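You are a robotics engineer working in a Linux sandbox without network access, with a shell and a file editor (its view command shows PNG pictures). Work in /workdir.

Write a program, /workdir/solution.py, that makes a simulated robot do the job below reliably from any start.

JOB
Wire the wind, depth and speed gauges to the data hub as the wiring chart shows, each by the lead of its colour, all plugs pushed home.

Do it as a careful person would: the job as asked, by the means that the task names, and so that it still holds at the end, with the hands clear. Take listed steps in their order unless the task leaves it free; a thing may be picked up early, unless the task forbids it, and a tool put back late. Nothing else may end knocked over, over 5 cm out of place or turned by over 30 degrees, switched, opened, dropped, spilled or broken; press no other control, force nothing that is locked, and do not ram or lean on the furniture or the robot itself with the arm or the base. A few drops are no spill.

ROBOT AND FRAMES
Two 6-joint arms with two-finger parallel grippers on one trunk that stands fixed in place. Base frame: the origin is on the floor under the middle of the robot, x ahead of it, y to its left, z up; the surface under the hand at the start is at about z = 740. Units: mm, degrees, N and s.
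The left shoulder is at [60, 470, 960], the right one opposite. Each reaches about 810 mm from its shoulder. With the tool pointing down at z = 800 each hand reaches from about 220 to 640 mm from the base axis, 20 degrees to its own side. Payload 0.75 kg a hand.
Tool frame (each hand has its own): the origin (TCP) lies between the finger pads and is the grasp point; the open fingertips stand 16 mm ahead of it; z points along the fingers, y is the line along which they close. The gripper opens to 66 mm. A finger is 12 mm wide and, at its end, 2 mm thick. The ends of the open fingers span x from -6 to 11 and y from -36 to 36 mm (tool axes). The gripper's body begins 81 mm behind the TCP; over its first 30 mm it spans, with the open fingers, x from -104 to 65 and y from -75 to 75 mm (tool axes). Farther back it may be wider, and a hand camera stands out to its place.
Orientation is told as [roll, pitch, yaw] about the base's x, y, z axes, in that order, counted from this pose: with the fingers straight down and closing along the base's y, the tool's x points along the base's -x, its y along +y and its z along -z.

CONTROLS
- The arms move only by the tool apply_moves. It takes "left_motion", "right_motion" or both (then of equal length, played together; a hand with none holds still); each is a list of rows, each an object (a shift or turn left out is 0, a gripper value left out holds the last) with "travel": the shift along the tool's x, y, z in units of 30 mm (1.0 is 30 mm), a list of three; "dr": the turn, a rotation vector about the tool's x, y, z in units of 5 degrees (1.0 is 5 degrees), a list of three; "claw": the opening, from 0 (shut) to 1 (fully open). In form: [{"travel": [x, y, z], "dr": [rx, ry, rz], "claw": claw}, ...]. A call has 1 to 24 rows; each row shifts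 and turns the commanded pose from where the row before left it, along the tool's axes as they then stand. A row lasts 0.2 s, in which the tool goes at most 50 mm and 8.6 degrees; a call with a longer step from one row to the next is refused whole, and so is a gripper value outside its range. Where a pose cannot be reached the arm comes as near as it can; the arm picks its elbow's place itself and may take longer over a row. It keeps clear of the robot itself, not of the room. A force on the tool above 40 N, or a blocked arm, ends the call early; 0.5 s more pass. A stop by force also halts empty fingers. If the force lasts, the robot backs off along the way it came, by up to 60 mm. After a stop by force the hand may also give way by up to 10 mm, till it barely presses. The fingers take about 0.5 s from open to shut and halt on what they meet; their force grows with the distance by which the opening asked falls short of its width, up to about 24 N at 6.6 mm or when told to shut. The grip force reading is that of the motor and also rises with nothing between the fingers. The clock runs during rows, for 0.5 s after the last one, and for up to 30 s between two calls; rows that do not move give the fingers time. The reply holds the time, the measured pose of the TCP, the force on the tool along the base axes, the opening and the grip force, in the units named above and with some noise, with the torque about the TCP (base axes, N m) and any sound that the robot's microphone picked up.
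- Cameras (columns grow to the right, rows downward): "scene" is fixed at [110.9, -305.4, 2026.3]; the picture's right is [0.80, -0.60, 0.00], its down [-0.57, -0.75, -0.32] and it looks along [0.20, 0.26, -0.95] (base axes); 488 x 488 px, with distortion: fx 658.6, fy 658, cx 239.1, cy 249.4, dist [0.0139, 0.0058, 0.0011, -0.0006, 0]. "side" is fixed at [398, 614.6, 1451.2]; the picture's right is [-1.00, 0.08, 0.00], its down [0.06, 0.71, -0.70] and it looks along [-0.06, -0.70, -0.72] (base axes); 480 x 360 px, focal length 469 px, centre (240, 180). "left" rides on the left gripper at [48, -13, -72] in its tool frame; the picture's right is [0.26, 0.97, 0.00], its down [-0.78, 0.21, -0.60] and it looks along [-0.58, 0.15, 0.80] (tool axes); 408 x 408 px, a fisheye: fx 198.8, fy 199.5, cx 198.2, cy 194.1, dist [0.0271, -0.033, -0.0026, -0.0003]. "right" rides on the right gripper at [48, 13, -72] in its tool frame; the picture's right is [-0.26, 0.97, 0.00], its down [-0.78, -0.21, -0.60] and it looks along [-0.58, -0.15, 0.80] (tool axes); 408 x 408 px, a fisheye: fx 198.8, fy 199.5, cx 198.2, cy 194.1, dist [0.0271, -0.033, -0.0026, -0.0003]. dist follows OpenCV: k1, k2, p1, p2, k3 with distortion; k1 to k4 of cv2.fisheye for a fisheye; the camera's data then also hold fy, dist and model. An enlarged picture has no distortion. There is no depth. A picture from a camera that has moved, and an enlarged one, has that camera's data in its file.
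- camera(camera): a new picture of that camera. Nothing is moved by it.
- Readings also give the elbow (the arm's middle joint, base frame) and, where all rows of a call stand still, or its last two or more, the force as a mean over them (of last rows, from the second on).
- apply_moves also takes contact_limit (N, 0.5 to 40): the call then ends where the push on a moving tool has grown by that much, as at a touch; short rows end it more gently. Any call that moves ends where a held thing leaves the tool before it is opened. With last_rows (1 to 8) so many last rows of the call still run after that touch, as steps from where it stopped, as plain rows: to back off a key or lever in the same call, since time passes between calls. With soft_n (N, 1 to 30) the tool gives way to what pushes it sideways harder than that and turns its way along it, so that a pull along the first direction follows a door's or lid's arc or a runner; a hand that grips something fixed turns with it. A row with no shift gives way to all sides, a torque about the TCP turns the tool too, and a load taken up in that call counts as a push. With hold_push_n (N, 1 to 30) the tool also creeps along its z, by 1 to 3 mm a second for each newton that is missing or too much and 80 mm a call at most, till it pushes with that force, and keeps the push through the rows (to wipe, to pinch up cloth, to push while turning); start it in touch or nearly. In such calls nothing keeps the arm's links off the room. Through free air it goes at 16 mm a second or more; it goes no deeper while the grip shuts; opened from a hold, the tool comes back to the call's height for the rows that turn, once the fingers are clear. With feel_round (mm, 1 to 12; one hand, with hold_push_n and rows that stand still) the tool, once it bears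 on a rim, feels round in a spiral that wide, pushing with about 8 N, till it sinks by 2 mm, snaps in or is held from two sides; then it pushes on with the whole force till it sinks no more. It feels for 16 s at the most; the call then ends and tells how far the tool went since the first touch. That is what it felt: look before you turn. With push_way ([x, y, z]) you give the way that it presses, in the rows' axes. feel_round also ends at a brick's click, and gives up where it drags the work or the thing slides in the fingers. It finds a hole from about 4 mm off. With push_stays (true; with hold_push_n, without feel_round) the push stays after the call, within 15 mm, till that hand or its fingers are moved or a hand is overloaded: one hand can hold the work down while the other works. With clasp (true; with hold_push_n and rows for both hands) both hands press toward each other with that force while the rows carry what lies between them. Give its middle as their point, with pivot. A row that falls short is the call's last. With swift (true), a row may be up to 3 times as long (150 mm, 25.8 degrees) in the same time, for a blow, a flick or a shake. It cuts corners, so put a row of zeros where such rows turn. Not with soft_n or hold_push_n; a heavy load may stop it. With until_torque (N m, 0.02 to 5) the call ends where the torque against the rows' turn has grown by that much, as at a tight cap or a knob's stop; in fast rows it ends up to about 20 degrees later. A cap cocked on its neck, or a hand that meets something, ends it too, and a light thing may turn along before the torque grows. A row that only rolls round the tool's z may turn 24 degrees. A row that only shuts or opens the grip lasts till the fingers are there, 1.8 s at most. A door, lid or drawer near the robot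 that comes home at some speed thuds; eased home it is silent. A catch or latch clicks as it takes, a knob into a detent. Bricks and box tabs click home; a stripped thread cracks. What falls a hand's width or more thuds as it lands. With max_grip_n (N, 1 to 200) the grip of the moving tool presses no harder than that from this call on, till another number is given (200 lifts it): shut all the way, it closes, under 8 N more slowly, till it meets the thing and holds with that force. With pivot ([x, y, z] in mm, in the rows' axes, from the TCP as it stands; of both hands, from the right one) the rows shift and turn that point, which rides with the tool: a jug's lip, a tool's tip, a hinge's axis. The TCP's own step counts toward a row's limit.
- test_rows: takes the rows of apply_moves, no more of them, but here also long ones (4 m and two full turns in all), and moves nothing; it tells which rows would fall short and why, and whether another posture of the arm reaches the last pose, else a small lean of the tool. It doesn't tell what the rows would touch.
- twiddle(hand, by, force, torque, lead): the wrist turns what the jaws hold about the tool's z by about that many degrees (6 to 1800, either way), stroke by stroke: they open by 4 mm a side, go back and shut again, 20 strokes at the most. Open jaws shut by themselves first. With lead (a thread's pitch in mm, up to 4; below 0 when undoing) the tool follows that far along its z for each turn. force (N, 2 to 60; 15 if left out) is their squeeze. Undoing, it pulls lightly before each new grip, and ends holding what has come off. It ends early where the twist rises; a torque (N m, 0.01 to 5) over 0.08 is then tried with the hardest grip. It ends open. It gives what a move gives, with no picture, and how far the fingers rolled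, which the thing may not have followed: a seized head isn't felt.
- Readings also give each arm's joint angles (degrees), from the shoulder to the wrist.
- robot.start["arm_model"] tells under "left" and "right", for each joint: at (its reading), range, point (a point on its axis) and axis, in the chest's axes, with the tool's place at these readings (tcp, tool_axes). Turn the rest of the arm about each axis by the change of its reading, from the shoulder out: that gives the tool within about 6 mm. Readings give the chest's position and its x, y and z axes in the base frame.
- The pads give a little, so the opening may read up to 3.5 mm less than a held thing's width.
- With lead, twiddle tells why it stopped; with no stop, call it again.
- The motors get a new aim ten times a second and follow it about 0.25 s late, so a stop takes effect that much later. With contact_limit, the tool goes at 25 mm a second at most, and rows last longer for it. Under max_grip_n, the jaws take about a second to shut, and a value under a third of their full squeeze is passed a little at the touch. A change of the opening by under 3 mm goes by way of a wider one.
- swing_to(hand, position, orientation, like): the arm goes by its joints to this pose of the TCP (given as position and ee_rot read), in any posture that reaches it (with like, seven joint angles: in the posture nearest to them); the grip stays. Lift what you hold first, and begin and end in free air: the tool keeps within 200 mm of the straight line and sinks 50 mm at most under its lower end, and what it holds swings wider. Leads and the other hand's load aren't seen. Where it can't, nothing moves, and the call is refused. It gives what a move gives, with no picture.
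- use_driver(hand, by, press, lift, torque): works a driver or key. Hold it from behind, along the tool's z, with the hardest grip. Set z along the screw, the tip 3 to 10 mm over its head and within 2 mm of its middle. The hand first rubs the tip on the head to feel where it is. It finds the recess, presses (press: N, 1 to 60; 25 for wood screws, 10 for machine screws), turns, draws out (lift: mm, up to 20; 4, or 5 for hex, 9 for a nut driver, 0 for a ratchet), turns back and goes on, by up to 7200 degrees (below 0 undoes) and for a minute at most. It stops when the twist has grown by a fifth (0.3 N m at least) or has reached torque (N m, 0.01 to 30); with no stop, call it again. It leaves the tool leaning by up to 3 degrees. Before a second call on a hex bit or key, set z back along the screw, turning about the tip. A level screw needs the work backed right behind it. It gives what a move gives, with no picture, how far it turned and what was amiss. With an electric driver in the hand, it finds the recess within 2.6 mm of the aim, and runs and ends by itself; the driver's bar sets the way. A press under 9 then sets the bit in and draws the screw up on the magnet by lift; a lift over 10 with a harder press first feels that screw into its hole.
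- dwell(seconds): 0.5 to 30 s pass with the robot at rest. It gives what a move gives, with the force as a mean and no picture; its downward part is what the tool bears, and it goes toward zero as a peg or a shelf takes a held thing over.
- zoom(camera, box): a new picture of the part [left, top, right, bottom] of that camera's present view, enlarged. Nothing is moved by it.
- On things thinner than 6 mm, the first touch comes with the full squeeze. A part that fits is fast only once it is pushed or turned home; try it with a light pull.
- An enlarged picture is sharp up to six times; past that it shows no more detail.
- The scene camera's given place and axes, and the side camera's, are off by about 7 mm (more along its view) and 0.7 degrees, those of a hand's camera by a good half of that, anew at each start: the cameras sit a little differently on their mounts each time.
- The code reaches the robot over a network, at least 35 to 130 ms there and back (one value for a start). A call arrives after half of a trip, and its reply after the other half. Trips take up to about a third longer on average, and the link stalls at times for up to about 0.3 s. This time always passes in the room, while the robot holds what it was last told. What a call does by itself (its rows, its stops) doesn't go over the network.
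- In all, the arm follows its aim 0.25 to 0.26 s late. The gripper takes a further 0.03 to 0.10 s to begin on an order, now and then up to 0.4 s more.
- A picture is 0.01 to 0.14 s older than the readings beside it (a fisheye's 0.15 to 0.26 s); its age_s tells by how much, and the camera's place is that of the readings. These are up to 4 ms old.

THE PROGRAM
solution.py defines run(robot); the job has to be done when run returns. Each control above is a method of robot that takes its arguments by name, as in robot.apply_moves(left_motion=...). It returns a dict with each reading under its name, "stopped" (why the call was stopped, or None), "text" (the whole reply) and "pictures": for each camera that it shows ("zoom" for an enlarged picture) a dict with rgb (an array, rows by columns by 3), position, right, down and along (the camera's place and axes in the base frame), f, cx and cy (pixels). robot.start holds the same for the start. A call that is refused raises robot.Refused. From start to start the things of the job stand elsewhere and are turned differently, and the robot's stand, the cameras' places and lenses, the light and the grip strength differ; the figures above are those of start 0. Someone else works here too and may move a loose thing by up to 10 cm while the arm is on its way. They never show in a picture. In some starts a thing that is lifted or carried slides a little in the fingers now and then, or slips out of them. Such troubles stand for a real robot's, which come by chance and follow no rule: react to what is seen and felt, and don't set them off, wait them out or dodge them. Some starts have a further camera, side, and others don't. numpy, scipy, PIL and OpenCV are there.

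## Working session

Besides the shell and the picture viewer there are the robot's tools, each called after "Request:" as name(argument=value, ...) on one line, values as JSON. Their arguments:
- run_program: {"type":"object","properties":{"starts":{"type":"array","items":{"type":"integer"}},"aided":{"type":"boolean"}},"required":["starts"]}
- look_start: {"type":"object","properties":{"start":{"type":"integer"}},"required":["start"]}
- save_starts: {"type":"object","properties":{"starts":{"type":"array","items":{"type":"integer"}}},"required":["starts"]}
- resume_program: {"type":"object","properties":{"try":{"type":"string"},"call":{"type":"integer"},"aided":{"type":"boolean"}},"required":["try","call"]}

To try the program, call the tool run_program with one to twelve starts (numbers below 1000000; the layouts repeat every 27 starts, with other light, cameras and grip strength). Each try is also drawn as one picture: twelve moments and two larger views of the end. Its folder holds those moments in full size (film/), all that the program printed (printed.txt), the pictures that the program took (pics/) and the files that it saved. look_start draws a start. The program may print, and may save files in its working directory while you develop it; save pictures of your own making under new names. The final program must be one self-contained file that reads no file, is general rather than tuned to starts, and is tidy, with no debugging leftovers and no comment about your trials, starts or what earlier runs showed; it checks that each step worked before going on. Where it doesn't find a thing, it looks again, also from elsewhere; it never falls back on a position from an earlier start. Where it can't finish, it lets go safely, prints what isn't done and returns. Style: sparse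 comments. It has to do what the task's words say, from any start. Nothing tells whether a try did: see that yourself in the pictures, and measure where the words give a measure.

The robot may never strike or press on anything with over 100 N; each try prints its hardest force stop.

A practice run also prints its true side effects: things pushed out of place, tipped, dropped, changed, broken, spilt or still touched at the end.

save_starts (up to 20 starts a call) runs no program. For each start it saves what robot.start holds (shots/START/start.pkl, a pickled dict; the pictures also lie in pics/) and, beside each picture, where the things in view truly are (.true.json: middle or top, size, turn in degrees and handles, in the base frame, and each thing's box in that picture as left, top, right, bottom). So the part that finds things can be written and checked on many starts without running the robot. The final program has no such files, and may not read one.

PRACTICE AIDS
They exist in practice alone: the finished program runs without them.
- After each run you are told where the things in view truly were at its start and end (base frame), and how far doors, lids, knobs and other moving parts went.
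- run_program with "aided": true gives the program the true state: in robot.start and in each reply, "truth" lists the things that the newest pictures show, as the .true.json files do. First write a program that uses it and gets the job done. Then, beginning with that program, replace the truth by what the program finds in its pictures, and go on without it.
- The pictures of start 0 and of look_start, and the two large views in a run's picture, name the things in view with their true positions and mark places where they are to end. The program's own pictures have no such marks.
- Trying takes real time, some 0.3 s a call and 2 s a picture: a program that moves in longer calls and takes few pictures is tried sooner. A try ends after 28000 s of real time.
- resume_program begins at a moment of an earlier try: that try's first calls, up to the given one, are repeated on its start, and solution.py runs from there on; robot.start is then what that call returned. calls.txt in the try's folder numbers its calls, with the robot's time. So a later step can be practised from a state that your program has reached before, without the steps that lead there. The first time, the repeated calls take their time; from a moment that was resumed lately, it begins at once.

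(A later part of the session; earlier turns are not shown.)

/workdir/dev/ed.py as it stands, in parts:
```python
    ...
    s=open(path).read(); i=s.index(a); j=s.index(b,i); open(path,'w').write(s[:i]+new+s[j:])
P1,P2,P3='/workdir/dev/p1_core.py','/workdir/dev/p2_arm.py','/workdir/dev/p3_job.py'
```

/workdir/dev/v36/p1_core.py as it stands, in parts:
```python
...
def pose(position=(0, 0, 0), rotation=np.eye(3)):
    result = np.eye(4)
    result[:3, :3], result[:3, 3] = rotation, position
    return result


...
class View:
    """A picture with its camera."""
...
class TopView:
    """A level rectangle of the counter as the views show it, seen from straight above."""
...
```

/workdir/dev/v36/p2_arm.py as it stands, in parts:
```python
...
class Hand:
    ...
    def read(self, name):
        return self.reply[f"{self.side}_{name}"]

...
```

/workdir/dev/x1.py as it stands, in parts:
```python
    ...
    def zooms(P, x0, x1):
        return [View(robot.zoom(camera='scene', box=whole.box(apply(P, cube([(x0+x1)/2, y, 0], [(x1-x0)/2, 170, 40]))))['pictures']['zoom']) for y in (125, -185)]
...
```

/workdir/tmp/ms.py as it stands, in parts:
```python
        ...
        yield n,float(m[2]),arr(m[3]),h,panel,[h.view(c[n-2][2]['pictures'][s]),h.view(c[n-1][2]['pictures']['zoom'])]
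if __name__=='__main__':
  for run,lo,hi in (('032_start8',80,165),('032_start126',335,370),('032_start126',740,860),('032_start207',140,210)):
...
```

Request:
run_program(starts=[1051,1052,1053,1054,1055,1056,1057,1058,1059,1060,1061,1063])

```text
start 1051: the program ran to its end; ended at 444 s after 275 calls; force stops 0; side effects: none; picture: runs/045_start1051/film.png
truly, at the start (base frame, mm): yellow lead middle [300.0, 199.0, 743.0]; yellow plug middle [422.0, 215.0, 748.0], turned -105.0 degrees; yellow plug middle [397.0, 123.0, 748.0], turned -105.0 degrees; red lead middle [324.0, -33.0, 743.0]; red plug middle [398.0, 65.0, 748.0], turned -60.0 degrees; red plug middle [446.0, -19.0, 748.0], turned -60.0 degrees; blue lead middle [290.0, -173.0, 743.0]; blue plug middle [404.0, -126.0, 748.0], turned -91.0 degrees; blue plug middle [403.0, -222.0, 748.0], turned -91.0 degrees; scrap tray middle [320.0, 335.0, 752.0], turned -90.0 degrees; new filter element middle [500.0, 328.0, 776.0], turned -90.0 degrees
truly, at the end (base frame, mm): yellow lead middle [405.0, 11.0, 760.0]; yellow plug middle [508.0, 107.0, 781.0], turned -89.0 degrees; yellow plug middle [508.0, -85.0, 782.0], turned -90.0 degrees; red lead middle [403.0, -93.0, 760.0]; red plug middle [507.0, -2.0, 782.0], turned -90.0 degrees; red plug middle [508.0, -185.0, 782.0], turned -90.0 degrees; blue lead middle [399.0, 122.0, 761.0]; blue plug middle [507.0, 190.0, 782.0], turned -91.0 degrees; blue plug middle [508.0, 52.0, 782.0], turned -90.0 degrees; tee bolt middle [419.0, 557.0, 807.0], turned -140.0 degrees; clogged filter element middle [305.0, 535.0, 776.0], turned -90.0 degrees; red t-shirt middle [365.0, -409.0, 767.0], its own corners (two of the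 hem, then the upper outer ends) [[393.0, -422.0, 746.0], [404.0, -399.0, 746.0], [354.0, -317.0, 745.0], [458.0, -485.0, 745.0]], the middle of its top edge [351.0, -453.0, 745.0], 25% lying open; scrap tray middle [320.0, 335.0, 752.0], turned -90.0 degrees; washing basket middle [488.0, -398.0, 765.0], turned -90.0 degrees; new filter element middle [500.0, 328.0, 776.0], turned -90.0 degrees; filter lid middle [520.0, 662.0, 776.0], turned -90.0 degrees

start 1052: the program ran to its end; ended at 559 s after 356 calls; force stops 0; side effects: none; picture: runs/045_start1052/film.png
truly, at the start (base frame, mm): yellow lead middle [249.0, 86.0, 743.0]; yellow plug middle [350.0, 156.0, 748.0], turned -78.0 degrees; yellow plug middle [369.0, 62.0, 748.0], turned -78.0 degrees; red lead middle [341.0, 100.0, 749.0]; red plug middle [456.0, 146.0, 748.0], turned -94.0 degrees; red plug middle [450.0, 50.0, 748.0], turned -94.0 degrees; blue lead middle [275.0, -131.0, 743.0]; blue plug middle [382.0, -72.0, 748.0], turned -84.0 degrees; blue plug middle [392.0, -168.0, 748.0], turned -84.0 degrees; new filter element middle [500.0, 378.0, 776.0], turned -90.0 degrees; scrap tray middle [320.0, 385.0, 752.0], turned -90.0 degrees; red t-shirt middle [365.0, -359.0, 767.0], its own corners (two of the hem, then the upper outer ends) [[393.0, -372.0, 746.0], [404.0, -349.0, 746.0], [354.0, -267.0, 745.0], [458.0, -435.0, 745.0]], the middle of its top edge [351.0, -403.0, 745.0], 25% lying open; washing basket middle [488.0, -348.0, 765.0], turned -90.0 degrees; wiring chart middle [721.0, 66.0, 873.0], turned -89.0 degrees; yellow t-shirt middle [593.0, -342.0, 778.0], its own corners (two of the hem, then the upper outer ends) [[610.0, -320.0, 745.0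], [602.0, -371.0, 746.0], [630.0, -424.0, 745.0], [543.0, -294.0, 745.0]], the middle of its top edge [596.0, -371.0, 811.0], 18% lying open
truly, at the end (base frame, mm): yellow lead middle [404.0, 60.0, 762.0]; yellow plug middle [508.0, 157.0, 782.0], turned -89.0 degrees; yellow plug middle [507.0, -35.0, 782.0], turned -90.0 degrees; red lead middle [404.0, -46.0, 763.0]; red plug middle [508.0, 47.0, 782.0], turned -89.0 degrees; red plug middle [508.0, -135.0, 781.0], turned -90.0 degrees; blue lead middle [401.0, 160.0, 765.0]; blue plug middle [508.0, 240.0, 782.0], turned -90.0 degrees; blue plug middle [508.0, 102.0, 781.0], turned -89.0 degrees; tee bolt middle [419.0, 607.0, 807.0], turned -140.0 degrees; clogged filter element middle [305.0, 585.0, 776.0], turned -90.0 degrees; red t-shirt middle [365.0, -359.0, 767.0], its own corners (two of the hem, then the upper outer ends) [[393.0, -372.0, 746.0], [404.0, -349.0, 746.0], [354.0, -267.0, 745.0], [458.0, -435.0, 745.0]], the middle of its top edge [351.0, -403.0, 745.0], 25% lying open; scrap tray middle [320.0, 385.0, 752.0], turned -90.0 degrees; new filter element middle [500.0, 378.0, 776.0], turned -90.0 degrees; washing basket middle [488.0, -348.0, 765.0], turned -90.0 degrees; yellow t-shirt middle [593.0, -342.0, 778.0], its own corners (two of the hem, then the upper outer ends) [[610.0, -320.0, 745.0], [602.0, -371.0, 746.0], [630.0, -424.0, 745.0], [543.0, -294.0, 745.0]], the middle of its top edge [596.0, -371.0, 811.0], 18% lying open

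start 1053: the program ran to its end; ended at 888 s after 528 calls; force stops 2, the hardest at 40 N; side effects: none; picture: runs/045_start1053/film.png
truly, at the start (base frame, mm): yellow lead middle [297.0, 165.0, 744.0]; yellow plug middle [405.0, 237.0, 748.0], turned -74.0 degrees; yellow plug middle [409.0, 141.0, 748.0], turned -77.0 degrees; red lead middle [295.0, 62.0, 744.0]; red plug middle [407.0, 59.0, 748.0], turned -118.0 degrees; red plug middle [386.0, -33.0, 748.0], turned -118.0 degrees; blue lead middle [332.0, -235.0, 743.0]; blue plug middle [412.0, -157.0, 748.0], turned -58.0 degrees; blue plug middle [463.0, -238.0, 748.0], turned -58.0 degrees; scrap tray middle [320.0, 335.0, 752.0], turned -90.0 degrees; new filter element middle [500.0, 328.0, 776.0], turned -90.0 degrees; red t-shirt middle [365.0, -409.0, 767.0], its own corners (two of the hem, then the upper outer ends) [[393.0, -422.0, 746.0], [404.0, -399.0, 746.0], [354.0, -317.0, 745.0], [458.0, -484.0, 745.0]], the middle of its top edge [351.0, -452.0, 745.0], 25% lying open; washing basket middle [488.0, -398.0, 765.0], turned -90.0 degrees
truly, at the end (base frame, mm): yellow lead middle [414.0, 33.0, 764.0]; yellow plug middle [508.0, 108.0, 782.0], turned -90.0 degrees; yellow plug middle [508.0, -84.0, 782.0], turned -93.0 degrees; red lead middle [420.0, -64.0, 758.0]; red plug middle [507.0, -3.0, 782.0], turned -88.0 degrees; red plug middle [508.0, -183.0, 782.0], turned -94.0 degrees; blue lead middle [405.0, 142.0, 759.0]; blue plug middle [508.0, 190.0, 782.0], turned -91.0 degrees; blue plug middle [508.0, 53.0, 782.0], turned -90.0 degrees; tee bolt middle [419.0, 558.0, 807.0], turned -140.0 degrees; clogged filter element middle [305.0, 535.0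, 776.0], turned -90.0 degrees; red t-shirt middle [383.0, -363.0, 766.0], its own corners (two of the hem, then the upper outer ends) [[413.0, -384.0, 746.0], [422.0, -358.0, 746.0], [381.0, -269.0, 745.0], [465.0, -456.0, 745.0]], the middle of its top edge [363.0, -405.0, 746.0], 27% lying open; scrap tray middle [320.0, 335.0, 752.0], turned -90.0 degrees; new filter element middle [500.0, 328.0, 776.0], turned -90.0 degrees; washing basket middle [505.0, -368.0, 765.0], turned -98.0 degrees; filter lid middle [520.0, 662.0, 776.0], turned -90.0 degrees
Setback: the right hand was stopped: stopped in row 5 (right hand): the force on the tool passed its limit at 40 N (the readings are from after the stop); the commanded pose is now the measured one.
Setback: the fingers closed to 6.2 mm.
Setback: the right hand was stopped: stopped in row 4 (right hand): the force on the tool passed its limit at 40 N (the readings are from after the stop); the commanded pose is now the measured one.
Setback: the fingers closed to 22.0 mm.
Setback: the fingers closed to 4.9 mm.
Setback: the fingers closed to 9.6 mm.
Setback: the blue cable isn't where it was.
Setback: the fingers closed to 0.0 mm.
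Setback: the fingers closed to 6.6 mm.
Setback: the fingers closed to 0.0 mm.
Setback: the right hand fell short.

start 1054: the program ran to its end; ended at 972 s after 561 calls; force stops 3, the hardest at 50 N; side effects: none; picture: runs/045_start1054/film.png
truly, at the start (base frame, mm): yellow lead middle [342.0, 185.0, 743.0]; yellow plug middle [463.0, 201.0, 748.0], turned -106.0 degrees; yellow plug middle [437.0, 109.0, 748.0], turned -106.0 degrees; red lead middle [293.0, -47.0, 743.0]; red plug middle [388.0, 31.0, 748.0], turned -73.0 degrees; red plug middle [415.0, -61.0, 748.0], turned -73.0 degrees; blue lead middle [276.0, -209.0, 743.0]; blue plug middle [353.0, -112.0, 748.0], turned -61.0 degrees; blue plug middle [399.0, -197.0, 748.0], turned -61.0 degrees; scrap tray middle [320.0, 335.0, 752.0], turned -90.0 degrees; red t-shirt middle [365.0, -409.0, 767.0], its own corners (two of the hem, then the upper outer ends) [[393.0, -422.0, 746.0], [404.0, -399.0, 746.0], [354.0, -317.0, 745.0], [458.0, -485.0, 745.0]], the middle of its top edge [351.0, -453.0, 745.0], 25% lying open; new filter element middle [500.0, 328.0, 776.0], turned -90.0 degrees; washing basket middle [488.0, -398.0, 765.0], turned -90.0 degrees
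truly, at the end (base frame, mm): yellow lead middle [408.0, 0.0, 761.0]; yellow plug middle [508.0, 107.0, 782.0], turned -90.0 degrees; yellow plug middle [508.0, -85.0, 782.0], turned -90.0 degrees; red lead middle [403.0, -92.0, 760.0]; red plug middle [508.0, -3.0, 782.0], turned -90.0 degrees; red plug middle [507.0, -185.0, 782.0], turned -91.0 degrees; blue lead middle [487.0, 95.0, 793.0]; blue plug middle [478.0, 190.0, 754.0], turned 0.0 degrees; blue plug middle [508.0, 52.0, 782.0], turned -78.0 degrees; clogged filter element middle [305.0, 535.0, 776.0], turned -90.0 degrees; red t-shirt middle [365.0, -409.0, 767.0], its own corners (two of the hem, then the upper outer ends) [[393.0, -422.0, 746.0], [404.0, -399.0, 746.0], [354.0, -317.0, 745.0], [458.0, -485.0, 745.0]], the middle of its top edge [351.0, -453.0, 745.0], 25% lying open; washing basket middle [488.0, -398.0, 765.0], turned -90.0 degrees; scrap tray middle [322.0, 339.0, 752.0], turned -89.0 degrees; new filter element middle [500.0, 328.0, 776.0], turned -90.0 degrees; yellow t-shirt middle [593.0, -392.0, 778.0], its own corners (two of the hem, then the upper outer ends) [[610.0, -370.0, 745.0], [602.0, -421.0, 746.0], [630.0, -474.0, 745.0], [543.0, -344.0, 745.0]], the middle of its top edge [596.0, -421.0, 811.0], 18% lying open; leaflet middle [714.0, 490.0, 873.0], turned -90.0 degrees
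Setback: the right hand was stopped: stopped in row 12 (right hand): the held thing left the tool; the commanded pose is now the measured one.
Setback: the blue plug has moved out of reach.
Setback: the blue plug has moved out of reach.
Setback: the blue plug has moved out of reach.
Setback: the blue plug has moved out of reach.
Setback: the blue plug has moved out of reach.
Setback: the blue plug has moved out of reach.
Setback: the blue plug has moved out of reach.
Setback: the blue plug has moved out of reach.
Setback: the blue plug has moved out of reach.
Setback: the left hand was stopped: stopped in row 24 (left hand): the force on the tool passed its limit at 46 N (the readings are from after the stop); the commanded pose is now the measured one.
Setback: the left hand was stopped: stopped in row 3 (left hand): the force on the tool passed its limit at 50 N (the readings are from after the stop); the commanded pose is now the measured one.
Setback: the left hand was stopped: stopped in row 24 (left hand): the force on the tool passed its limit at 46 N (the readings are from after the stop); the commanded pose is now the measured one.
Setback: the blue cable isn't where it was.
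Gave up: no hand can get at a loose plug.
Not done: the blue lead isn't home in its gauge.

start 1055: the program ran to its end; ended at 519 s after 314 calls; force stops 0; side effects: none; picture: runs/045_start1055/film.png
truly, at the start (base frame, mm): yellow lead middle [273.0, 159.0, 743.0]; yellow plug middle [395.0, 171.0, 748.0], turned -107.0 degrees; yellow plug middle [366.0, 80.0, 748.0], turned -107.0 degrees; red lead middle [301.0, 14.0, 743.0]; red plug middle [424.0, 18.0, 748.0], turned -111.0 degrees; red plug middle [389.0, -72.0, 748.0], turned -111.0 degrees; blue lead middle [365.0, -135.0, 743.0]; blue plug middle [479.0, -75.0, 748.0], turned -92.0 degrees; blue plug middle [476.0, -171.0, 748.0], turned -92.0 degrees; scrap tray middle [320.0, 335.0, 752.0], turned -90.0 degrees; new filter element middle [500.0, 328.0, 776.0], turned -90.0 degrees; red t-shirt middle [365.0, -409.0, 767.0], its own corners (two of the hem, then the upper outer ends) [[393.0, -422.0, 746.0], [404.0, -399.0, 746.0], [354.0, -317.0, 745.0], [458.0, -485.0, 745.0]], the middle of its top edge [351.0, -453.0, 745.0], 25% lying open; washing basket middle [488.0, -398.0, 765.0], turned -90.0 degrees
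truly, at the end (base frame, mm): yellow lead middle [405.0, 10.0, 762.0]; yellow plug middle [508.0, 107.0, 783.0], turned -90.0 degrees; yellow plug middle [508.0, -85.0, 782.0], turned -90.0 degrees; red lead middle [403.0, -92.0, 760.0]; red plug middle [508.0, -2.0, 782.0], turned -90.0 degrees; red plug middle [507.0, -185.0, 782.0], turned -91.0 degrees; blue lead middle [408.0, 109.0, 760.0]; blue plug middle [508.0, 190.0, 782.0], turned -90.0 degrees; blue plug middle [508.0, 52.0, 781.0], turned -90.0 degrees; tee bolt middle [419.0, 557.0, 807.0], turned -140.0 degrees; clogged filter element middle [305.0, 535.0, 776.0], turned -90.0 degrees; red t-shirt middle [365.0, -409.0, 767.0], its own corners (two of the hem, then the upper outer ends) [[393.0, -422.0, 746.0], [404.0, -399.0, 746.0], [354.0, -317.0, 745.0], [458.0, -485.0, 745.0]], the middle of its top edge [351.0, -453.0, 745.0], 26% lying open; scrap tray middle [320.0, 335.0, 752.0], turned -90.0 degrees; new filter element middle [500.0, 328.0, 776.0], turned -90.0 degrees; washing basket middle [488.0, -398.0, 765.0], turned -90.0 degrees; filter lid middle [520.0, 662.0, 776.0], turned -90.0 degrees

start 1056: the program ran to its end; ended at 642 s after 510 calls; force stops 0; side effects: none; picture: runs/045_start1056/film.png
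truly, at the start (base frame, mm): yellow lead middle [311.0, 172.0, 743.0]; yellow plug middle [411.0, 244.0, 748.0], turned -77.0 degrees; yellow plug middle [432.0, 150.0, 748.0], turned -77.0 degrees; red lead middle [339.0, -46.0, 743.0]; red plug middle [442.0, 21.0, 748.0], turned -80.0 degrees; red plug middle [459.0, -73.0, 748.0], turned -80.0 degrees; blue lead middle [326.0, -227.0, 743.0]; blue plug middle [413.0, -144.0, 748.0], turned -66.0 degrees; blue plug middle [452.0, -232.0, 748.0], turned -66.0 degrees; red t-shirt middle [365.0, -409.0, 767.0], its own corners (two of the hem, then the upper outer ends) [[393.0, -422.0, 746.0], [404.0, -399.0, 746.0], [354.0, -317.0, 745.0], [458.0, -485.0, 745.0]], the middle of its top edge [351.0, -453.0, 745.0], 25% lying open; washing basket middle [488.0, -398.0, 765.0], turned -90.0 degrees; scrap tray middle [320.0, 335.0, 752.0], turned -90.0 degrees; yellow t-shirt middle [593.0, -392.0, 778.0], its own corners (two of the hem, then the upper outer ends) [[610.0, -370.0, 745.0], [602.0, -421.0, 746.0], [630.0, -474.0, 745.0], [543.0, -344.0, 745.0]], the middle of its top edge [596.0, -421.0, 811.0], 18% lying open; new filter element middle [500.0, 328.0, 776.0], turned -90.0 degrees; wiring chart middle [721.0, 10.0, 873.0], turned -88.0 degrees
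truly, at the end (base frame, mm): yellow lead middle [405.0, 13.0, 761.0]; yellow plug middle [508.0, 108.0, 782.0], turned -90.0 degrees; yellow plug middle [508.0, -85.0, 782.0], turned -90.0 degrees; red lead middle [403.0, -92.0, 760.0]; red plug middle [507.0, -2.0, 782.0], turned -91.0 degrees; red plug middle [508.0, -185.0, 782.0], turned -90.0 degrees; blue lead middle [398.0, 117.0, 765.0]; blue plug middle [507.0, 53.0, 782.0], turned 89.0 degrees; blue plug middle [507.0, 190.0, 782.0], turned 90.0 degrees; tee bolt middle [419.0, 557.0, 807.0], turned -140.0 degrees; clogged filter element middle [305.0, 535.0, 776.0], turned -90.0 degrees; red t-shirt middle [365.0, -409.0, 767.0], its own corners (two of the hem, then the upper outer ends) [[393.0, -422.0, 746.0], [404.0, -399.0, 746.0], [354.0, -317.0, 745.0], [458.0, -485.0, 745.0]], the middle of its top edge [351.0, -453.0, 745.0], 25% lying open; washing basket middle [488.0, -398.0, 765.0], turned -90.0 degrees; scrap tray middle [320.0, 335.0, 752.0], turned -90.0 degrees; new filter element middle [500.0, 328.0, 776.0], turned -90.0 degrees; filter lid middle [520.0, 662.0, 776.0], turned -90.0 degrees

start 1057: the program ran to its end; ended at 464 s after 291 calls; force stops 0; side effects: none; picture: runs/045_start1057/film.png
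truly, at the start (base frame, mm): yellow lead middle [322.0, 268.0, 743.0]; yellow plug middle [446.0, 279.0, 748.0], turned -109.0 degrees; yellow plug middle [415.0, 188.0, 748.0], turned -109.0 degrees; red lead middle [320.0, 107.0, 743.0]; red plug middle [438.0, 142.0, 748.0], turned -96.0 degrees; red plug middle [427.0, 47.0, 748.0], turned -96.0 degrees; blue lead middle [277.0, -89.0, 743.0]; blue plug middle [388.0, -36.0, 748.0], turned -88.0 degrees; blue plug middle [392.0, -132.0, 748.0], turned -88.0 degrees; scrap tray middle [320.0, 385.0, 752.0], turned -90.0 degrees; red t-shirt middle [365.0, -359.0, 767.0], its own corners (two of the hem, then the upper outer ends) [[393.0, -372.0, 746.0], [404.0, -349.0, 746.0], [354.0, -267.0, 745.0], [458.0, -435.0, 745.0]], the middle of its top edge [351.0, -403.0, 745.0], 25% lying open; new filter element middle [500.0, 378.0, 776.0], turned -90.0 degrees; washing basket middle [488.0, -348.0, 765.0], turned -90.0 degrees; yellow t-shirt middle [593.0, -342.0, 778.0], its own corners (two of the hem, then the upper outer ends) [[610.0, -320.0, 745.0], [602.0, -371.0, 746.0], [630.0, -424.0, 745.0], [543.0, -294.0, 745.0]], the middle of its top edge [596.0, -371.0, 811.0], 18% lying open; tee bolt middle [419.0, 607.0, 807.0], turned -140.0 degrees
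truly, at the end (base frame, mm): yellow lead middle [404.0, 60.0, 760.0]; yellow plug middle [508.0, 158.0, 782.0], turned -90.0 degrees; yellow plug middle [507.0, -35.0, 781.0], turned -92.0 degrees; red lead middle [403.0, -42.0, 760.0]; red plug middle [508.0, 47.0, 782.0], turned -90.0 degrees; red plug middle [507.0, -135.0, 782.0], turned -91.0 degrees; blue lead middle [399.0, 171.0, 761.0]; blue plug middle [508.0, 240.0, 782.0], turned -90.0 degrees; blue plug middle [508.0, 102.0, 782.0], turned -89.0 degrees; clogged filter element middle [305.0, 585.0, 776.0], turned -90.0 degrees; red t-shirt middle [365.0, -359.0, 767.0], its own corners (two of the hem, then the upper outer ends) [[393.0, -372.0, 746.0], [404.0, -349.0, 746.0], [354.0, -267.0, 745.0], [458.0, -435.0, 745.0]], the middle of its top edge [351.0, -403.0, 745.0], 25% lying open; scrap tray middle [320.0, 385.0, 752.0], turned -90.0 degrees; new filter element middle [500.0, 378.0, 776.0], turned -90.0 degrees; washing basket middle [488.0, -348.0, 765.0], turned -90.0 degrees; yellow t-shirt middle [593.0, -342.0, 778.0], its own corners (two of the hem, then the upper outer ends) [[610.0, -320.0, 745.0], [602.0, -371.0, 746.0], [630.0, -424.0, 745.0], [543.0, -294.0, 745.0]], the middle of its top edge [596.0, -371.0, 811.0], 18% lying open; leaflet middle [714.0, 540.0, 873.0], turned -90.0 degrees

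start 1058: the program ran to its end; ended at 674 s after 509 calls; force stops 0; side effects: none; picture: runs/045_start1058/film.png
truly, at the start (base frame, mm): yellow lead middle [311.0, 181.0, 743.0]; yellow plug middle [430.0, 210.0, 748.0], turned -99.0 degrees; yellow plug middle [414.0, 115.0, 748.0], turned -99.0 degrees; red lead middle [349.0, -86.0, 743.0]; red plug middle [418.0, 15.0, 748.0], turned -58.0 degrees; red plug middle [470.0, -66.0, 748.0], turned -58.0 degrees; blue lead middle [282.0, -164.0, 744.0]; blue plug middle [380.0, -87.0, 748.0], turned -71.0 degrees; blue plug middle [402.0, -179.0, 748.0], turned -76.0 degrees; scrap tray middle [320.0, 335.0, 752.0], turned -90.0 degrees; new filter element middle [500.0, 328.0, 776.0], turned -90.0 degrees; red t-shirt middle [365.0, -409.0, 767.0], its own corners (two of the hem, then the upper outer ends) [[393.0, -422.0, 746.0], [404.0, -399.0, 746.0], [354.0, -317.0, 745.0], [458.0, -485.0, 745.0]], the middle of its top edge [351.0, -453.0, 745.0], 25% lying open; washing basket middle [488.0, -398.0, 765.0], turned -90.0 degrees; wiring chart middle [717.0, -10.0, 873.0], turned -91.0 degrees; yellow t-shirt middle [593.0, -392.0, 778.0], its own corners (two of the hem, then the upper outer ends) [[610.0, -370.0, 745.0], [602.0, -421.0, 746.0], [630.0, -474.0, 745.0], [543.0, -344.0, 745.0]], the middle of its top edge [596.0, -421.0, 811.0], 18% lying open
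truly, at the end (base frame, mm): yellow lead middle [404.0, 12.0, 760.0]; yellow plug middle [508.0, 107.0, 782.0], turned -89.0 degrees; yellow plug middle [507.0, -85.0, 782.0], turned -90.0 degrees; red lead middle [404.0, -94.0, 761.0]; red plug middle [508.0, -3.0, 782.0], turned -90.0 degrees; red plug middle [508.0, -185.0, 783.0], turned -90.0 degrees; blue lead middle [400.0, 122.0, 761.0]; blue plug middle [508.0, 190.0, 782.0], turned -89.0 degrees; blue plug middle [508.0, 52.0, 782.0], turned -90.0 degrees; tee bolt middle [419.0, 557.0, 807.0], turned -140.0 degrees; clogged filter element middle [305.0, 535.0, 776.0], turned -90.0 degrees; red t-shirt middle [365.0, -409.0, 767.0], its own corners (two of the hem, then the upper outer ends) [[393.0, -422.0, 746.0], [404.0, -399.0, 746.0], [354.0, -317.0, 745.0], [458.0, -485.0, 745.0]], the middle of its top edge [351.0, -453.0, 745.0], 25% lying open; scrap tray middle [320.0, 335.0, 752.0], turned -90.0 degrees; washing basket middle [488.0, -398.0, 765.0], turned -90.0 degrees; new filter element middle [500.0, 328.0, 776.0], turned -90.0 degrees; yellow t-shirt middle [593.0, -392.0, 778.0], its own corners (two of the hem, then the upper outer ends) [[610.0, -370.0, 745.0], [602.0, -421.0, 746.0], [630.0, -474.0, 745.0], [543.0, -344.0, 745.0]], the middle of its top edge [596.0, -421.0, 811.0], 18% lying open

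start 1059: the program ran to its end; ended at 594 s after 374 calls; force stops 0; side effects: none; picture: runs/045_start1059/film.png
truly, at the start (base frame, mm): yellow lead middle [347.0, 316.0, 759.0]; yellow plug middle [466.0, 299.0, 748.0], turned -122.0 degrees; yellow plug middle [415.0, 217.0, 748.0], turned -121.0 degrees; red lead middle [307.0, 154.0, 743.0]; red plug middle [426.0, 125.0, 748.0], turned -127.0 degrees; red plug middle [369.0, 48.0, 748.0], turned -127.0 degrees; blue lead middle [338.0, -131.0, 743.0]; blue plug middle [438.0, -60.0, 748.0], turned -78.0 degrees; blue plug middle [459.0, -153.0, 748.0], turned -78.0 degrees; new filter element middle [500.0, 378.0, 776.0], turned -90.0 degrees; scrap tray middle [320.0, 385.0, 752.0], turned -90.0 degrees; tee bolt middle [419.0, 607.0, 807.0], turned -140.0 degrees; red t-shirt middle [365.0, -359.0, 767.0], its own corners (two of the hem, then the upper outer ends) [[393.0, -372.0, 746.0], [404.0, -349.0, 746.0], [354.0, -267.0, 745.0], [458.0, -435.0, 745.0]], the middle of its top edge [351.0, -403.0, 745.0], 25% lying open; leaflet middle [714.0, 540.0, 873.0], turned -90.0 degrees; clogged filter element middle [305.0, 585.0, 776.0], turned -90.0 degrees; washing basket middle [488.0, -348.0, 765.0], turned -90.0 degrees
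truly, at the end (base frame, mm): yellow lead middle [405.0, 62.0, 766.0]; yellow plug middle [508.0, 157.0, 782.0], turned -90.0 degrees; yellow plug middle [508.0, -35.0, 782.0], turned -90.0 degrees; red lead middle [403.0, -45.0, 764.0]; red plug middle [508.0, 47.0, 782.0], turned -89.0 degrees; red plug middle [508.0, -135.0, 782.0], turned -90.0 degrees; blue lead middle [398.0, 170.0, 761.0]; blue plug middle [507.0, 240.0, 781.0], turned -90.0 degrees; blue plug middle [508.0, 102.0, 781.0], turned -89.0 degrees; tee bolt middle [419.0, 607.0, 807.0], turned -140.0 degrees; clogged filter element middle [305.0, 585.0, 776.0], turned -90.0 degrees; red t-shirt middle [365.0, -359.0, 767.0], its own corners (two of the hem, then the upper outer ends) [[393.0, -372.0, 746.0], [404.0, -349.0, 746.0], [354.0, -267.0, 745.0], [458.0, -435.0, 745.0]], the middle of its top edge [351.0, -403.0, 745.0], 25% lying open; scrap tray middle [320.0, 385.0, 752.0], turned -90.0 degrees; new filter element middle [500.0, 378.0, 776.0], turned -90.0 degrees; washing basket middle [488.0, -348.0, 765.0], turned -90.0 degrees; yellow t-shirt middle [593.0, -342.0, 778.0], its own corners (two of the hem, then the upper outer ends) [[610.0, -320.0, 745.0], [602.0, -371.0, 746.0], [630.0, -424.0, 745.0], [543.0, -294.0, 745.0]], the middle of its top edge [596.0, -371.0, 811.0], 18% lying open
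Setback: the left hand was stopped: stopped in row 10 (left hand): the held thing left the tool; the commanded pose is now the measured one.

start 1060: the program ran to its end; ended at 519 s after 316 calls; force stops 0; side effects: none; picture: runs/045_start1060/film.png
truly, at the start (base frame, mm): yellow lead middle [321.0, 225.0, 743.0]; yellow plug middle [444.0, 257.0, 748.0], turned -103.0 degrees; yellow plug middle [422.0, 163.0, 748.0], turned -103.0 degrees; red lead middle [304.0, -17.0, 743.0]; red plug middle [397.0, 64.0, 748.0], turned -72.0 degrees; red plug middle [426.0, -27.0, 748.0], turned -72.0 degrees; blue lead middle [279.0, -137.0, 743.0]; blue plug middle [387.0, -77.0, 748.0], turned -84.0 degrees; blue plug middle [397.0, -173.0, 748.0], turned -84.0 degrees; scrap tray middle [320.0, 335.0, 752.0], turned -90.0 degrees; red t-shirt middle [365.0, -409.0, 767.0], its own corners (two of the hem, then the upper outer ends) [[393.0, -422.0, 746.0], [404.0, -399.0, 746.0], [354.0, -317.0, 745.0], [458.0, -485.0, 745.0]], the middle of its top edge [351.0, -453.0, 745.0], 25% lying open; new filter element middle [500.0, 328.0, 776.0], turned -90.0 degrees; washing basket middle [488.0, -398.0, 765.0], turned -90.0 degrees; wiring chart middle [723.0, 12.0, 873.0], turned -92.0 degrees
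truly, at the end (base frame, mm): yellow lead middle [404.0, 8.0, 761.0]; yellow plug middle [508.0, 107.0, 782.0], turned -90.0 degrees; yellow plug middle [507.0, -85.0, 782.0], turned -90.0 degrees; red lead middle [403.0, -93.0, 760.0]; red plug middle [508.0, -2.0, 782.0], turned -90.0 degrees; red plug middle [507.0, -185.0, 782.0], turned -90.0 degrees; blue lead middle [399.0, 121.0, 762.0]; blue plug middle [508.0, 190.0, 782.0], turned -90.0 degrees; blue plug middle [508.0, 52.0, 782.0], turned -89.0 degrees; clogged filter element middle [305.0, 535.0, 776.0], turned -90.0 degrees; red t-shirt middle [365.0, -409.0, 767.0], its own corners (two of the hem, then the upper outer ends) [[393.0, -422.0, 746.0], [404.0, -399.0, 746.0], [354.0, -317.0, 745.0], [458.0, -485.0, 745.0]], the middle of its top edge [351.0, -453.0, 745.0], 25% lying open; scrap tray middle [320.0, 335.0, 752.0], turned -90.0 degrees; washing basket middle [488.0, -398.0, 765.0], turned -90.0 degrees; new filter element middle [500.0, 328.0, 776.0], turned -90.0 degrees; yellow t-shirt middle [593.0, -392.0, 778.0], its own corners (two of the hem, then the upper outer ends) [[610.0, -370.0, 745.0], [602.0, -421.0, 746.0], [630.0, -474.0, 745.0], [543.0, -344.0, 745.0]], the middle of its top edge [596.0, -421.0, 811.0], 18% lying open; leaflet middle [714.0, 490.0, 873.0], turned -90.0 degrees
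Setback: the right hand was stopped: stopped in row 1 (right hand): the held thing left the tool; the commanded pose is now the measured one.
Setback: the right hand was stopped: stopped in row 9 (right hand): the held thing left the tool; the commanded pose is now the measured one.

start 1061: the program ran to its end; ended at 452 s after 279 calls; force stops 0; side effects: none; picture: runs/045_start1061/film.png
truly, at the start (base frame, mm): yellow lead middle [347.0, 100.0, 743.0]; yellow plug middle [460.0, 148.0, 748.0], turned -90.0 degrees; yellow plug middle [460.0, 52.0, 748.0], turned -90.0 degrees; red lead middle [294.0, 60.0, 744.0]; red plug middle [411.0, 97.0, 748.0], turned -96.0 degrees; red plug middle [402.0, 1.0, 748.0], turned -95.0 degrees; blue lead middle [269.0, -269.0, 743.0]; blue plug middle [348.0, -174.0, 748.0], turned -63.0 degrees; blue plug middle [392.0, -259.0, 748.0], turned -63.0 degrees; scrap tray middle [320.0, 285.0, 752.0], turned -90.0 degrees; new filter element middle [500.0, 278.0, 776.0], turned -90.0 degrees; red t-shirt middle [365.0, -459.0, 767.0], its own corners (two of the hem, then the upper outer ends) [[393.0, -472.0, 746.0], [404.0, -449.0, 746.0], [354.0, -367.0, 745.0], [458.0, -535.0, 745.0]], the middle of its top edge [351.0, -503.0, 745.0], 25% lying open
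truly, at the end (base frame, mm): yellow lead middle [405.0, -39.0, 760.0]; yellow plug middle [508.0, 57.0, 782.0], turned -90.0 degrees; yellow plug middle [508.0, -135.0, 782.0], turned -90.0 degrees; red lead middle [403.0, -143.0, 760.0]; red plug middle [508.0, -52.0, 781.0], turned -90.0 degrees; red plug middle [508.0, -235.0, 782.0], turned -90.0 degrees; blue lead middle [399.0, 67.0, 761.0]; blue plug middle [507.0, 140.0, 782.0], turned -89.0 degrees; blue plug middle [508.0, 3.0, 782.0], turned -90.0 degrees; clogged filter element middle [305.0, 485.0, 776.0], turned -90.0 degrees; red t-shirt middle [365.0, -459.0, 767.0], its own corners (two of the hem, then the upper outer ends) [[393.0, -472.0, 746.0], [404.0, -449.0, 746.0], [354.0, -367.0, 745.0], [458.0, -535.0, 745.0]], the middle of its top edge [351.0, -503.0, 745.0], 25% lying open; washing basket middle [488.0, -448.0, 765.0], turned -90.0 degrees; filter lid middle [520.0, 612.0, 776.0], turned -90.0 degrees; scrap tray middle [320.0, 285.0, 752.0], turned -90.0 degrees; feeder arm middle [309.0, 733.0, 773.0], turned -70.0 degrees; new filter element middle [500.0, 278.0, 776.0], turned -90.0 degrees

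start 1063: the program ran to its end; ended at 382 s after 238 calls; force stops 0; side effects: none; picture: runs/045_start1063/film.png
truly, at the start (base frame, mm): yellow lead middle [285.0, 48.0, 745.0]; yellow plug middle [377.0, 129.0, 748.0], turned -71.0 degrees; yellow plug middle [408.0, 39.0, 748.0], turned -73.0 degrees; red lead middle [295.0, -44.0, 743.0]; red plug middle [413.0, -17.0, 748.0], turned -99.0 degrees; red plug middle [399.0, -111.0, 748.0], turned -101.0 degrees; blue lead middle [300.0, -227.0, 743.0]; blue plug middle [402.0, -159.0, 748.0], turned -79.0 degrees; blue plug middle [420.0, -253.0, 748.0], turned -79.0 degrees; scrap tray middle [320.0, 285.0, 752.0], turned -90.0 degrees; new filter element middle [500.0, 278.0, 776.0], turned -90.0 degrees; red t-shirt middle [365.0, -459.0, 767.0], its own corners (two of the hem, then the upper outer ends) [[393.0, -472.0, 746.0], [404.0, -449.0, 746.0], [354.0, -367.0, 745.0], [458.0, -534.0, 745.0]], the middle of its top edge [351.0, -502.0, 745.0], 25% lying open; washing basket middle [488.0, -448.0, 765.0], turned -90.0 degrees; yellow t-shirt middle [593.0, -441.0, 778.0], its own corners (two of the hem, then the upper outer ends) [[610.0, -419.0, 745.0], [602.0, -471.0, 746.0], [630.0, -524.0, 745.0], [543.0, -394.0, 745.0]], the middle of its top edge [596.0, -471.0, 811.0], 18% lying open; wiring chart middle [716.0, -45.0, 873.0], turned -90.0 degrees; clogged filter element middle [305.0, 485.0, 776.0], turned -90.0 degrees
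truly, at the end (base frame, mm): yellow lead middle [405.0, -39.0, 760.0]; yellow plug middle [508.0, 58.0, 782.0], turned -90.0 degrees; yellow plug middle [508.0, -135.0, 782.0], turned -91.0 degrees; red lead middle [403.0, -143.0, 760.0]; red plug middle [508.0, -52.0, 782.0], turned -90.0 degrees; red plug middle [507.0, -235.0, 782.0], turned -90.0 degrees; blue lead middle [400.0, 71.0, 761.0]; blue plug middle [508.0, 140.0, 782.0], turned -90.0 degrees; blue plug middle [508.0, 3.0, 782.0], turned -90.0 degrees; red t-shirt middle [365.0, -459.0, 767.0], its own corners (two of the hem, then the upper outer ends) [[393.0, -472.0, 746.0], [404.0, -449.0, 746.0], [354.0, -367.0, 745.0], [458.0, -534.0, 745.0]], the middle of its top edge [351.0, -502.0, 745.0], 25% lying open; washing basket middle [488.0, -448.0, 765.0], turned -90.0 degrees; scrap tray middle [320.0, 285.0, 752.0], turned -90.0 degrees; filter lid middle [520.0, 612.0, 776.0], turned -90.0 degrees; new filter element middle [500.0, 278.0, 776.0], turned -90.0 degrees; yellow t-shirt middle [593.0, -441.0, 778.0], its own corners (two of the hem, then the upper outer ends) [[610.0, -419.0, 745.0], [602.0, -471.0, 746.0], [630.0, -524.0, 745.0], [543.0, -394.0, 745.0]], the middle of its top edge [596.0, -471.0, 811.0], 18% lying open; leaflet middle [714.0, 440.0, 873.0], turned -90.0 degrees
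```

View /workdir/runs/045_start1053/film.png

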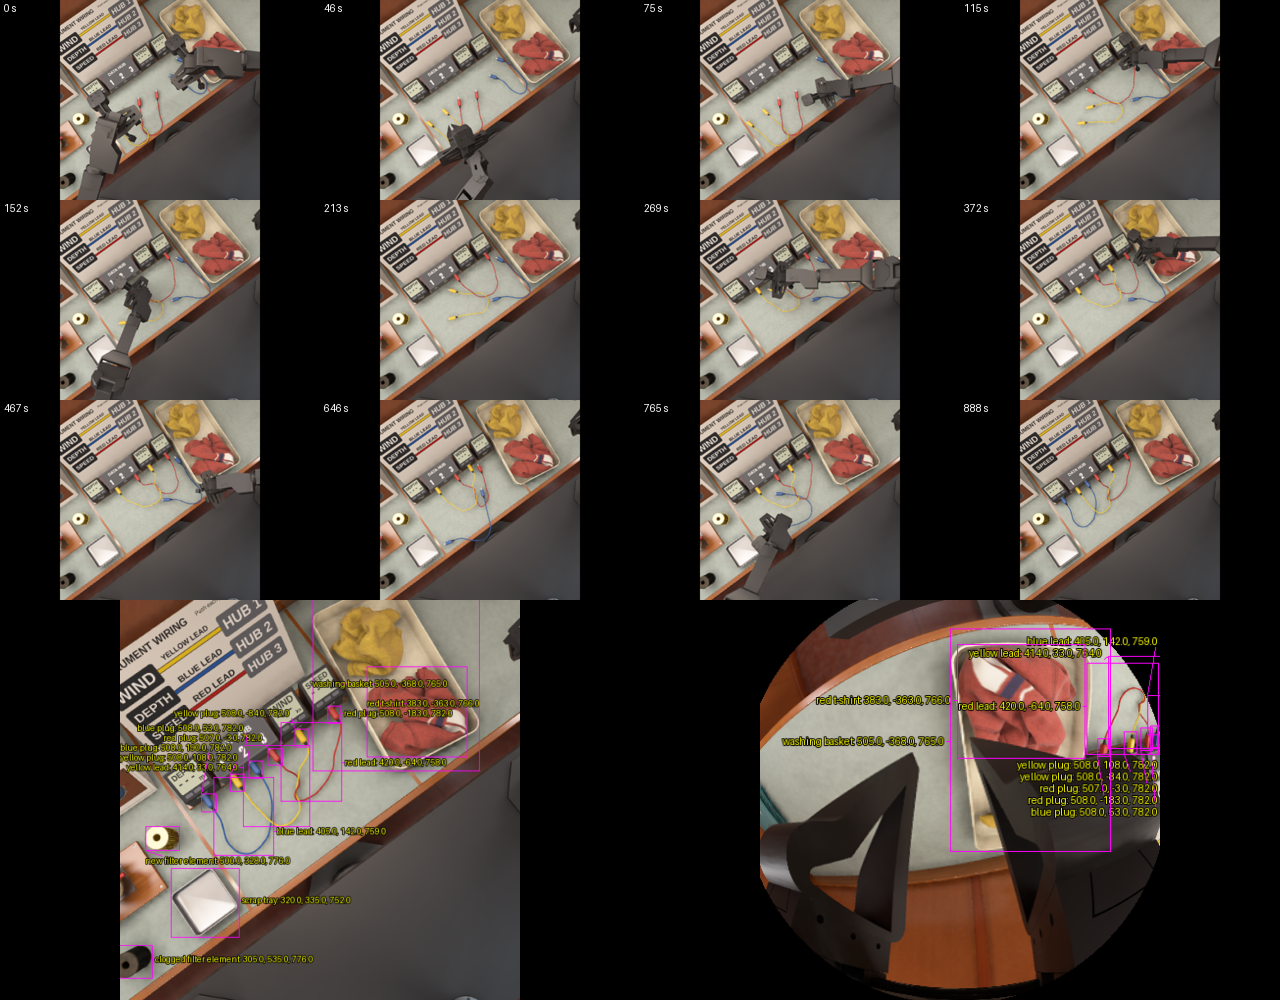

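View /workdir/runs/045_start1054/film.png

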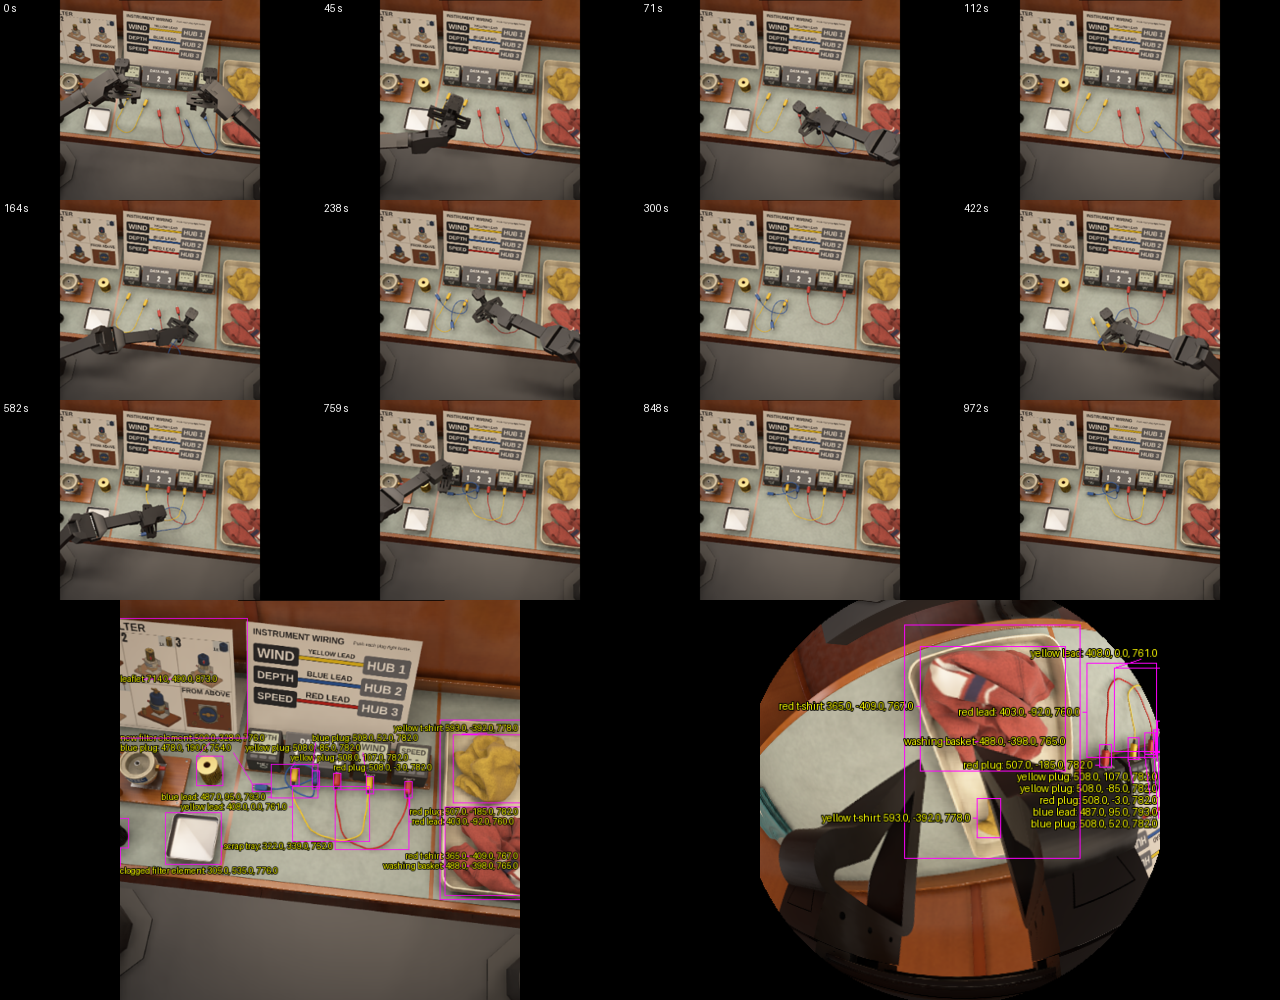

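```bash
cd /workdir; ls runs/045_start1053/pics | head -8; ls runs/045_start1053/pics | wc -l; ls runs/045_start1054/pics | wc -l; cat runs/045_start1053/pics/$(ls runs/045_start1053/pics | grep json | sed -n 3p) | head -c 500
```

```text
000_left.json
000_left.png
000_right.json
000_right.png
000_scene.json
000_scene.png
000_side.json
000_side.png
306
324
{"position": [248.9, 57.6, 1735.1], "right": [-0.587, -0.8096, 0.0], "down": [-0.803, 0.5822, -0.1277], "along": [0.1034, -0.075, -0.9918], "f": 482.7, "cx": 239.1, "cy": 249.4, "fy": 482.4, "dist": [0.0139, 0.0058, 0.0011, -0.0006, 0], "model": "radial", "age_s": 0.028}
```

```bash
cd /workdir && cat > dev/tops.py <<'E'
"""python3 dev/tops.py RUN HUB_Y OUT [first last]: top views from a run's saved scene zooms."""
import sys, glob, json, numpy as np, cv2
ns={'__name__':'s'}; exec(open('/workdir/dev/p1_core.py').read(), ns); globals().update(ns)
run, hy, out = sys.argv[1], float(sys.argv[2]), sys.argv[3]
vs=[]
for f in sorted(glob.glob(f'/workdir/runs/{run}/pics/*zoom*.json')):
    d=json.load(open(f))
    if d['position'][2]>1400:
        d['rgb']=cv2.imread(f[:-5]+'.png')[...,::-1].copy(); vs.append((f.split('/')[-1][:3], View(d)))
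pairs=[(a,b) for a,b in zip(vs,vs[1:]) if int(b[0])-int(a[0])==1]
ims=[]; last=-9
for a,b in pairs:
    if int(a[0])-last<2: continue
    last=int(a[0])
    if int(a[0])<10: continue
    t=TopView([a[1],b[1]], pose([525-150,hy-50,748]),(165,330))
    im=np.ascontiguousarray(np.uint8(np.clip(t.rgb[::-1,::-1,::-1]*180,0,255)))
    cv2.putText(im,a[0],(5,250),0,0.6,(0,255,0),2); ims.append(cv2.resize(im,None,fx=.78,fy=.78,interpolation=cv2.INTER_AREA))
if len(sys.argv)>4: ims=ims[int(sys.argv[4]):int(sys.argv[5])]
print(len(ims))
while len(ims)%4: ims.append(0*ims[0])
cv2.imwrite(out,np.vstack([np.hstack(ims[k:k+4]) for k in range(0,len(ims),4)]))
E
python3 dev/tops.py 045_start1053 52 tmp/t53.png; python3 dev/tops.py 045_start1054 52 tmp/t54.png
```

```text
25
31
```

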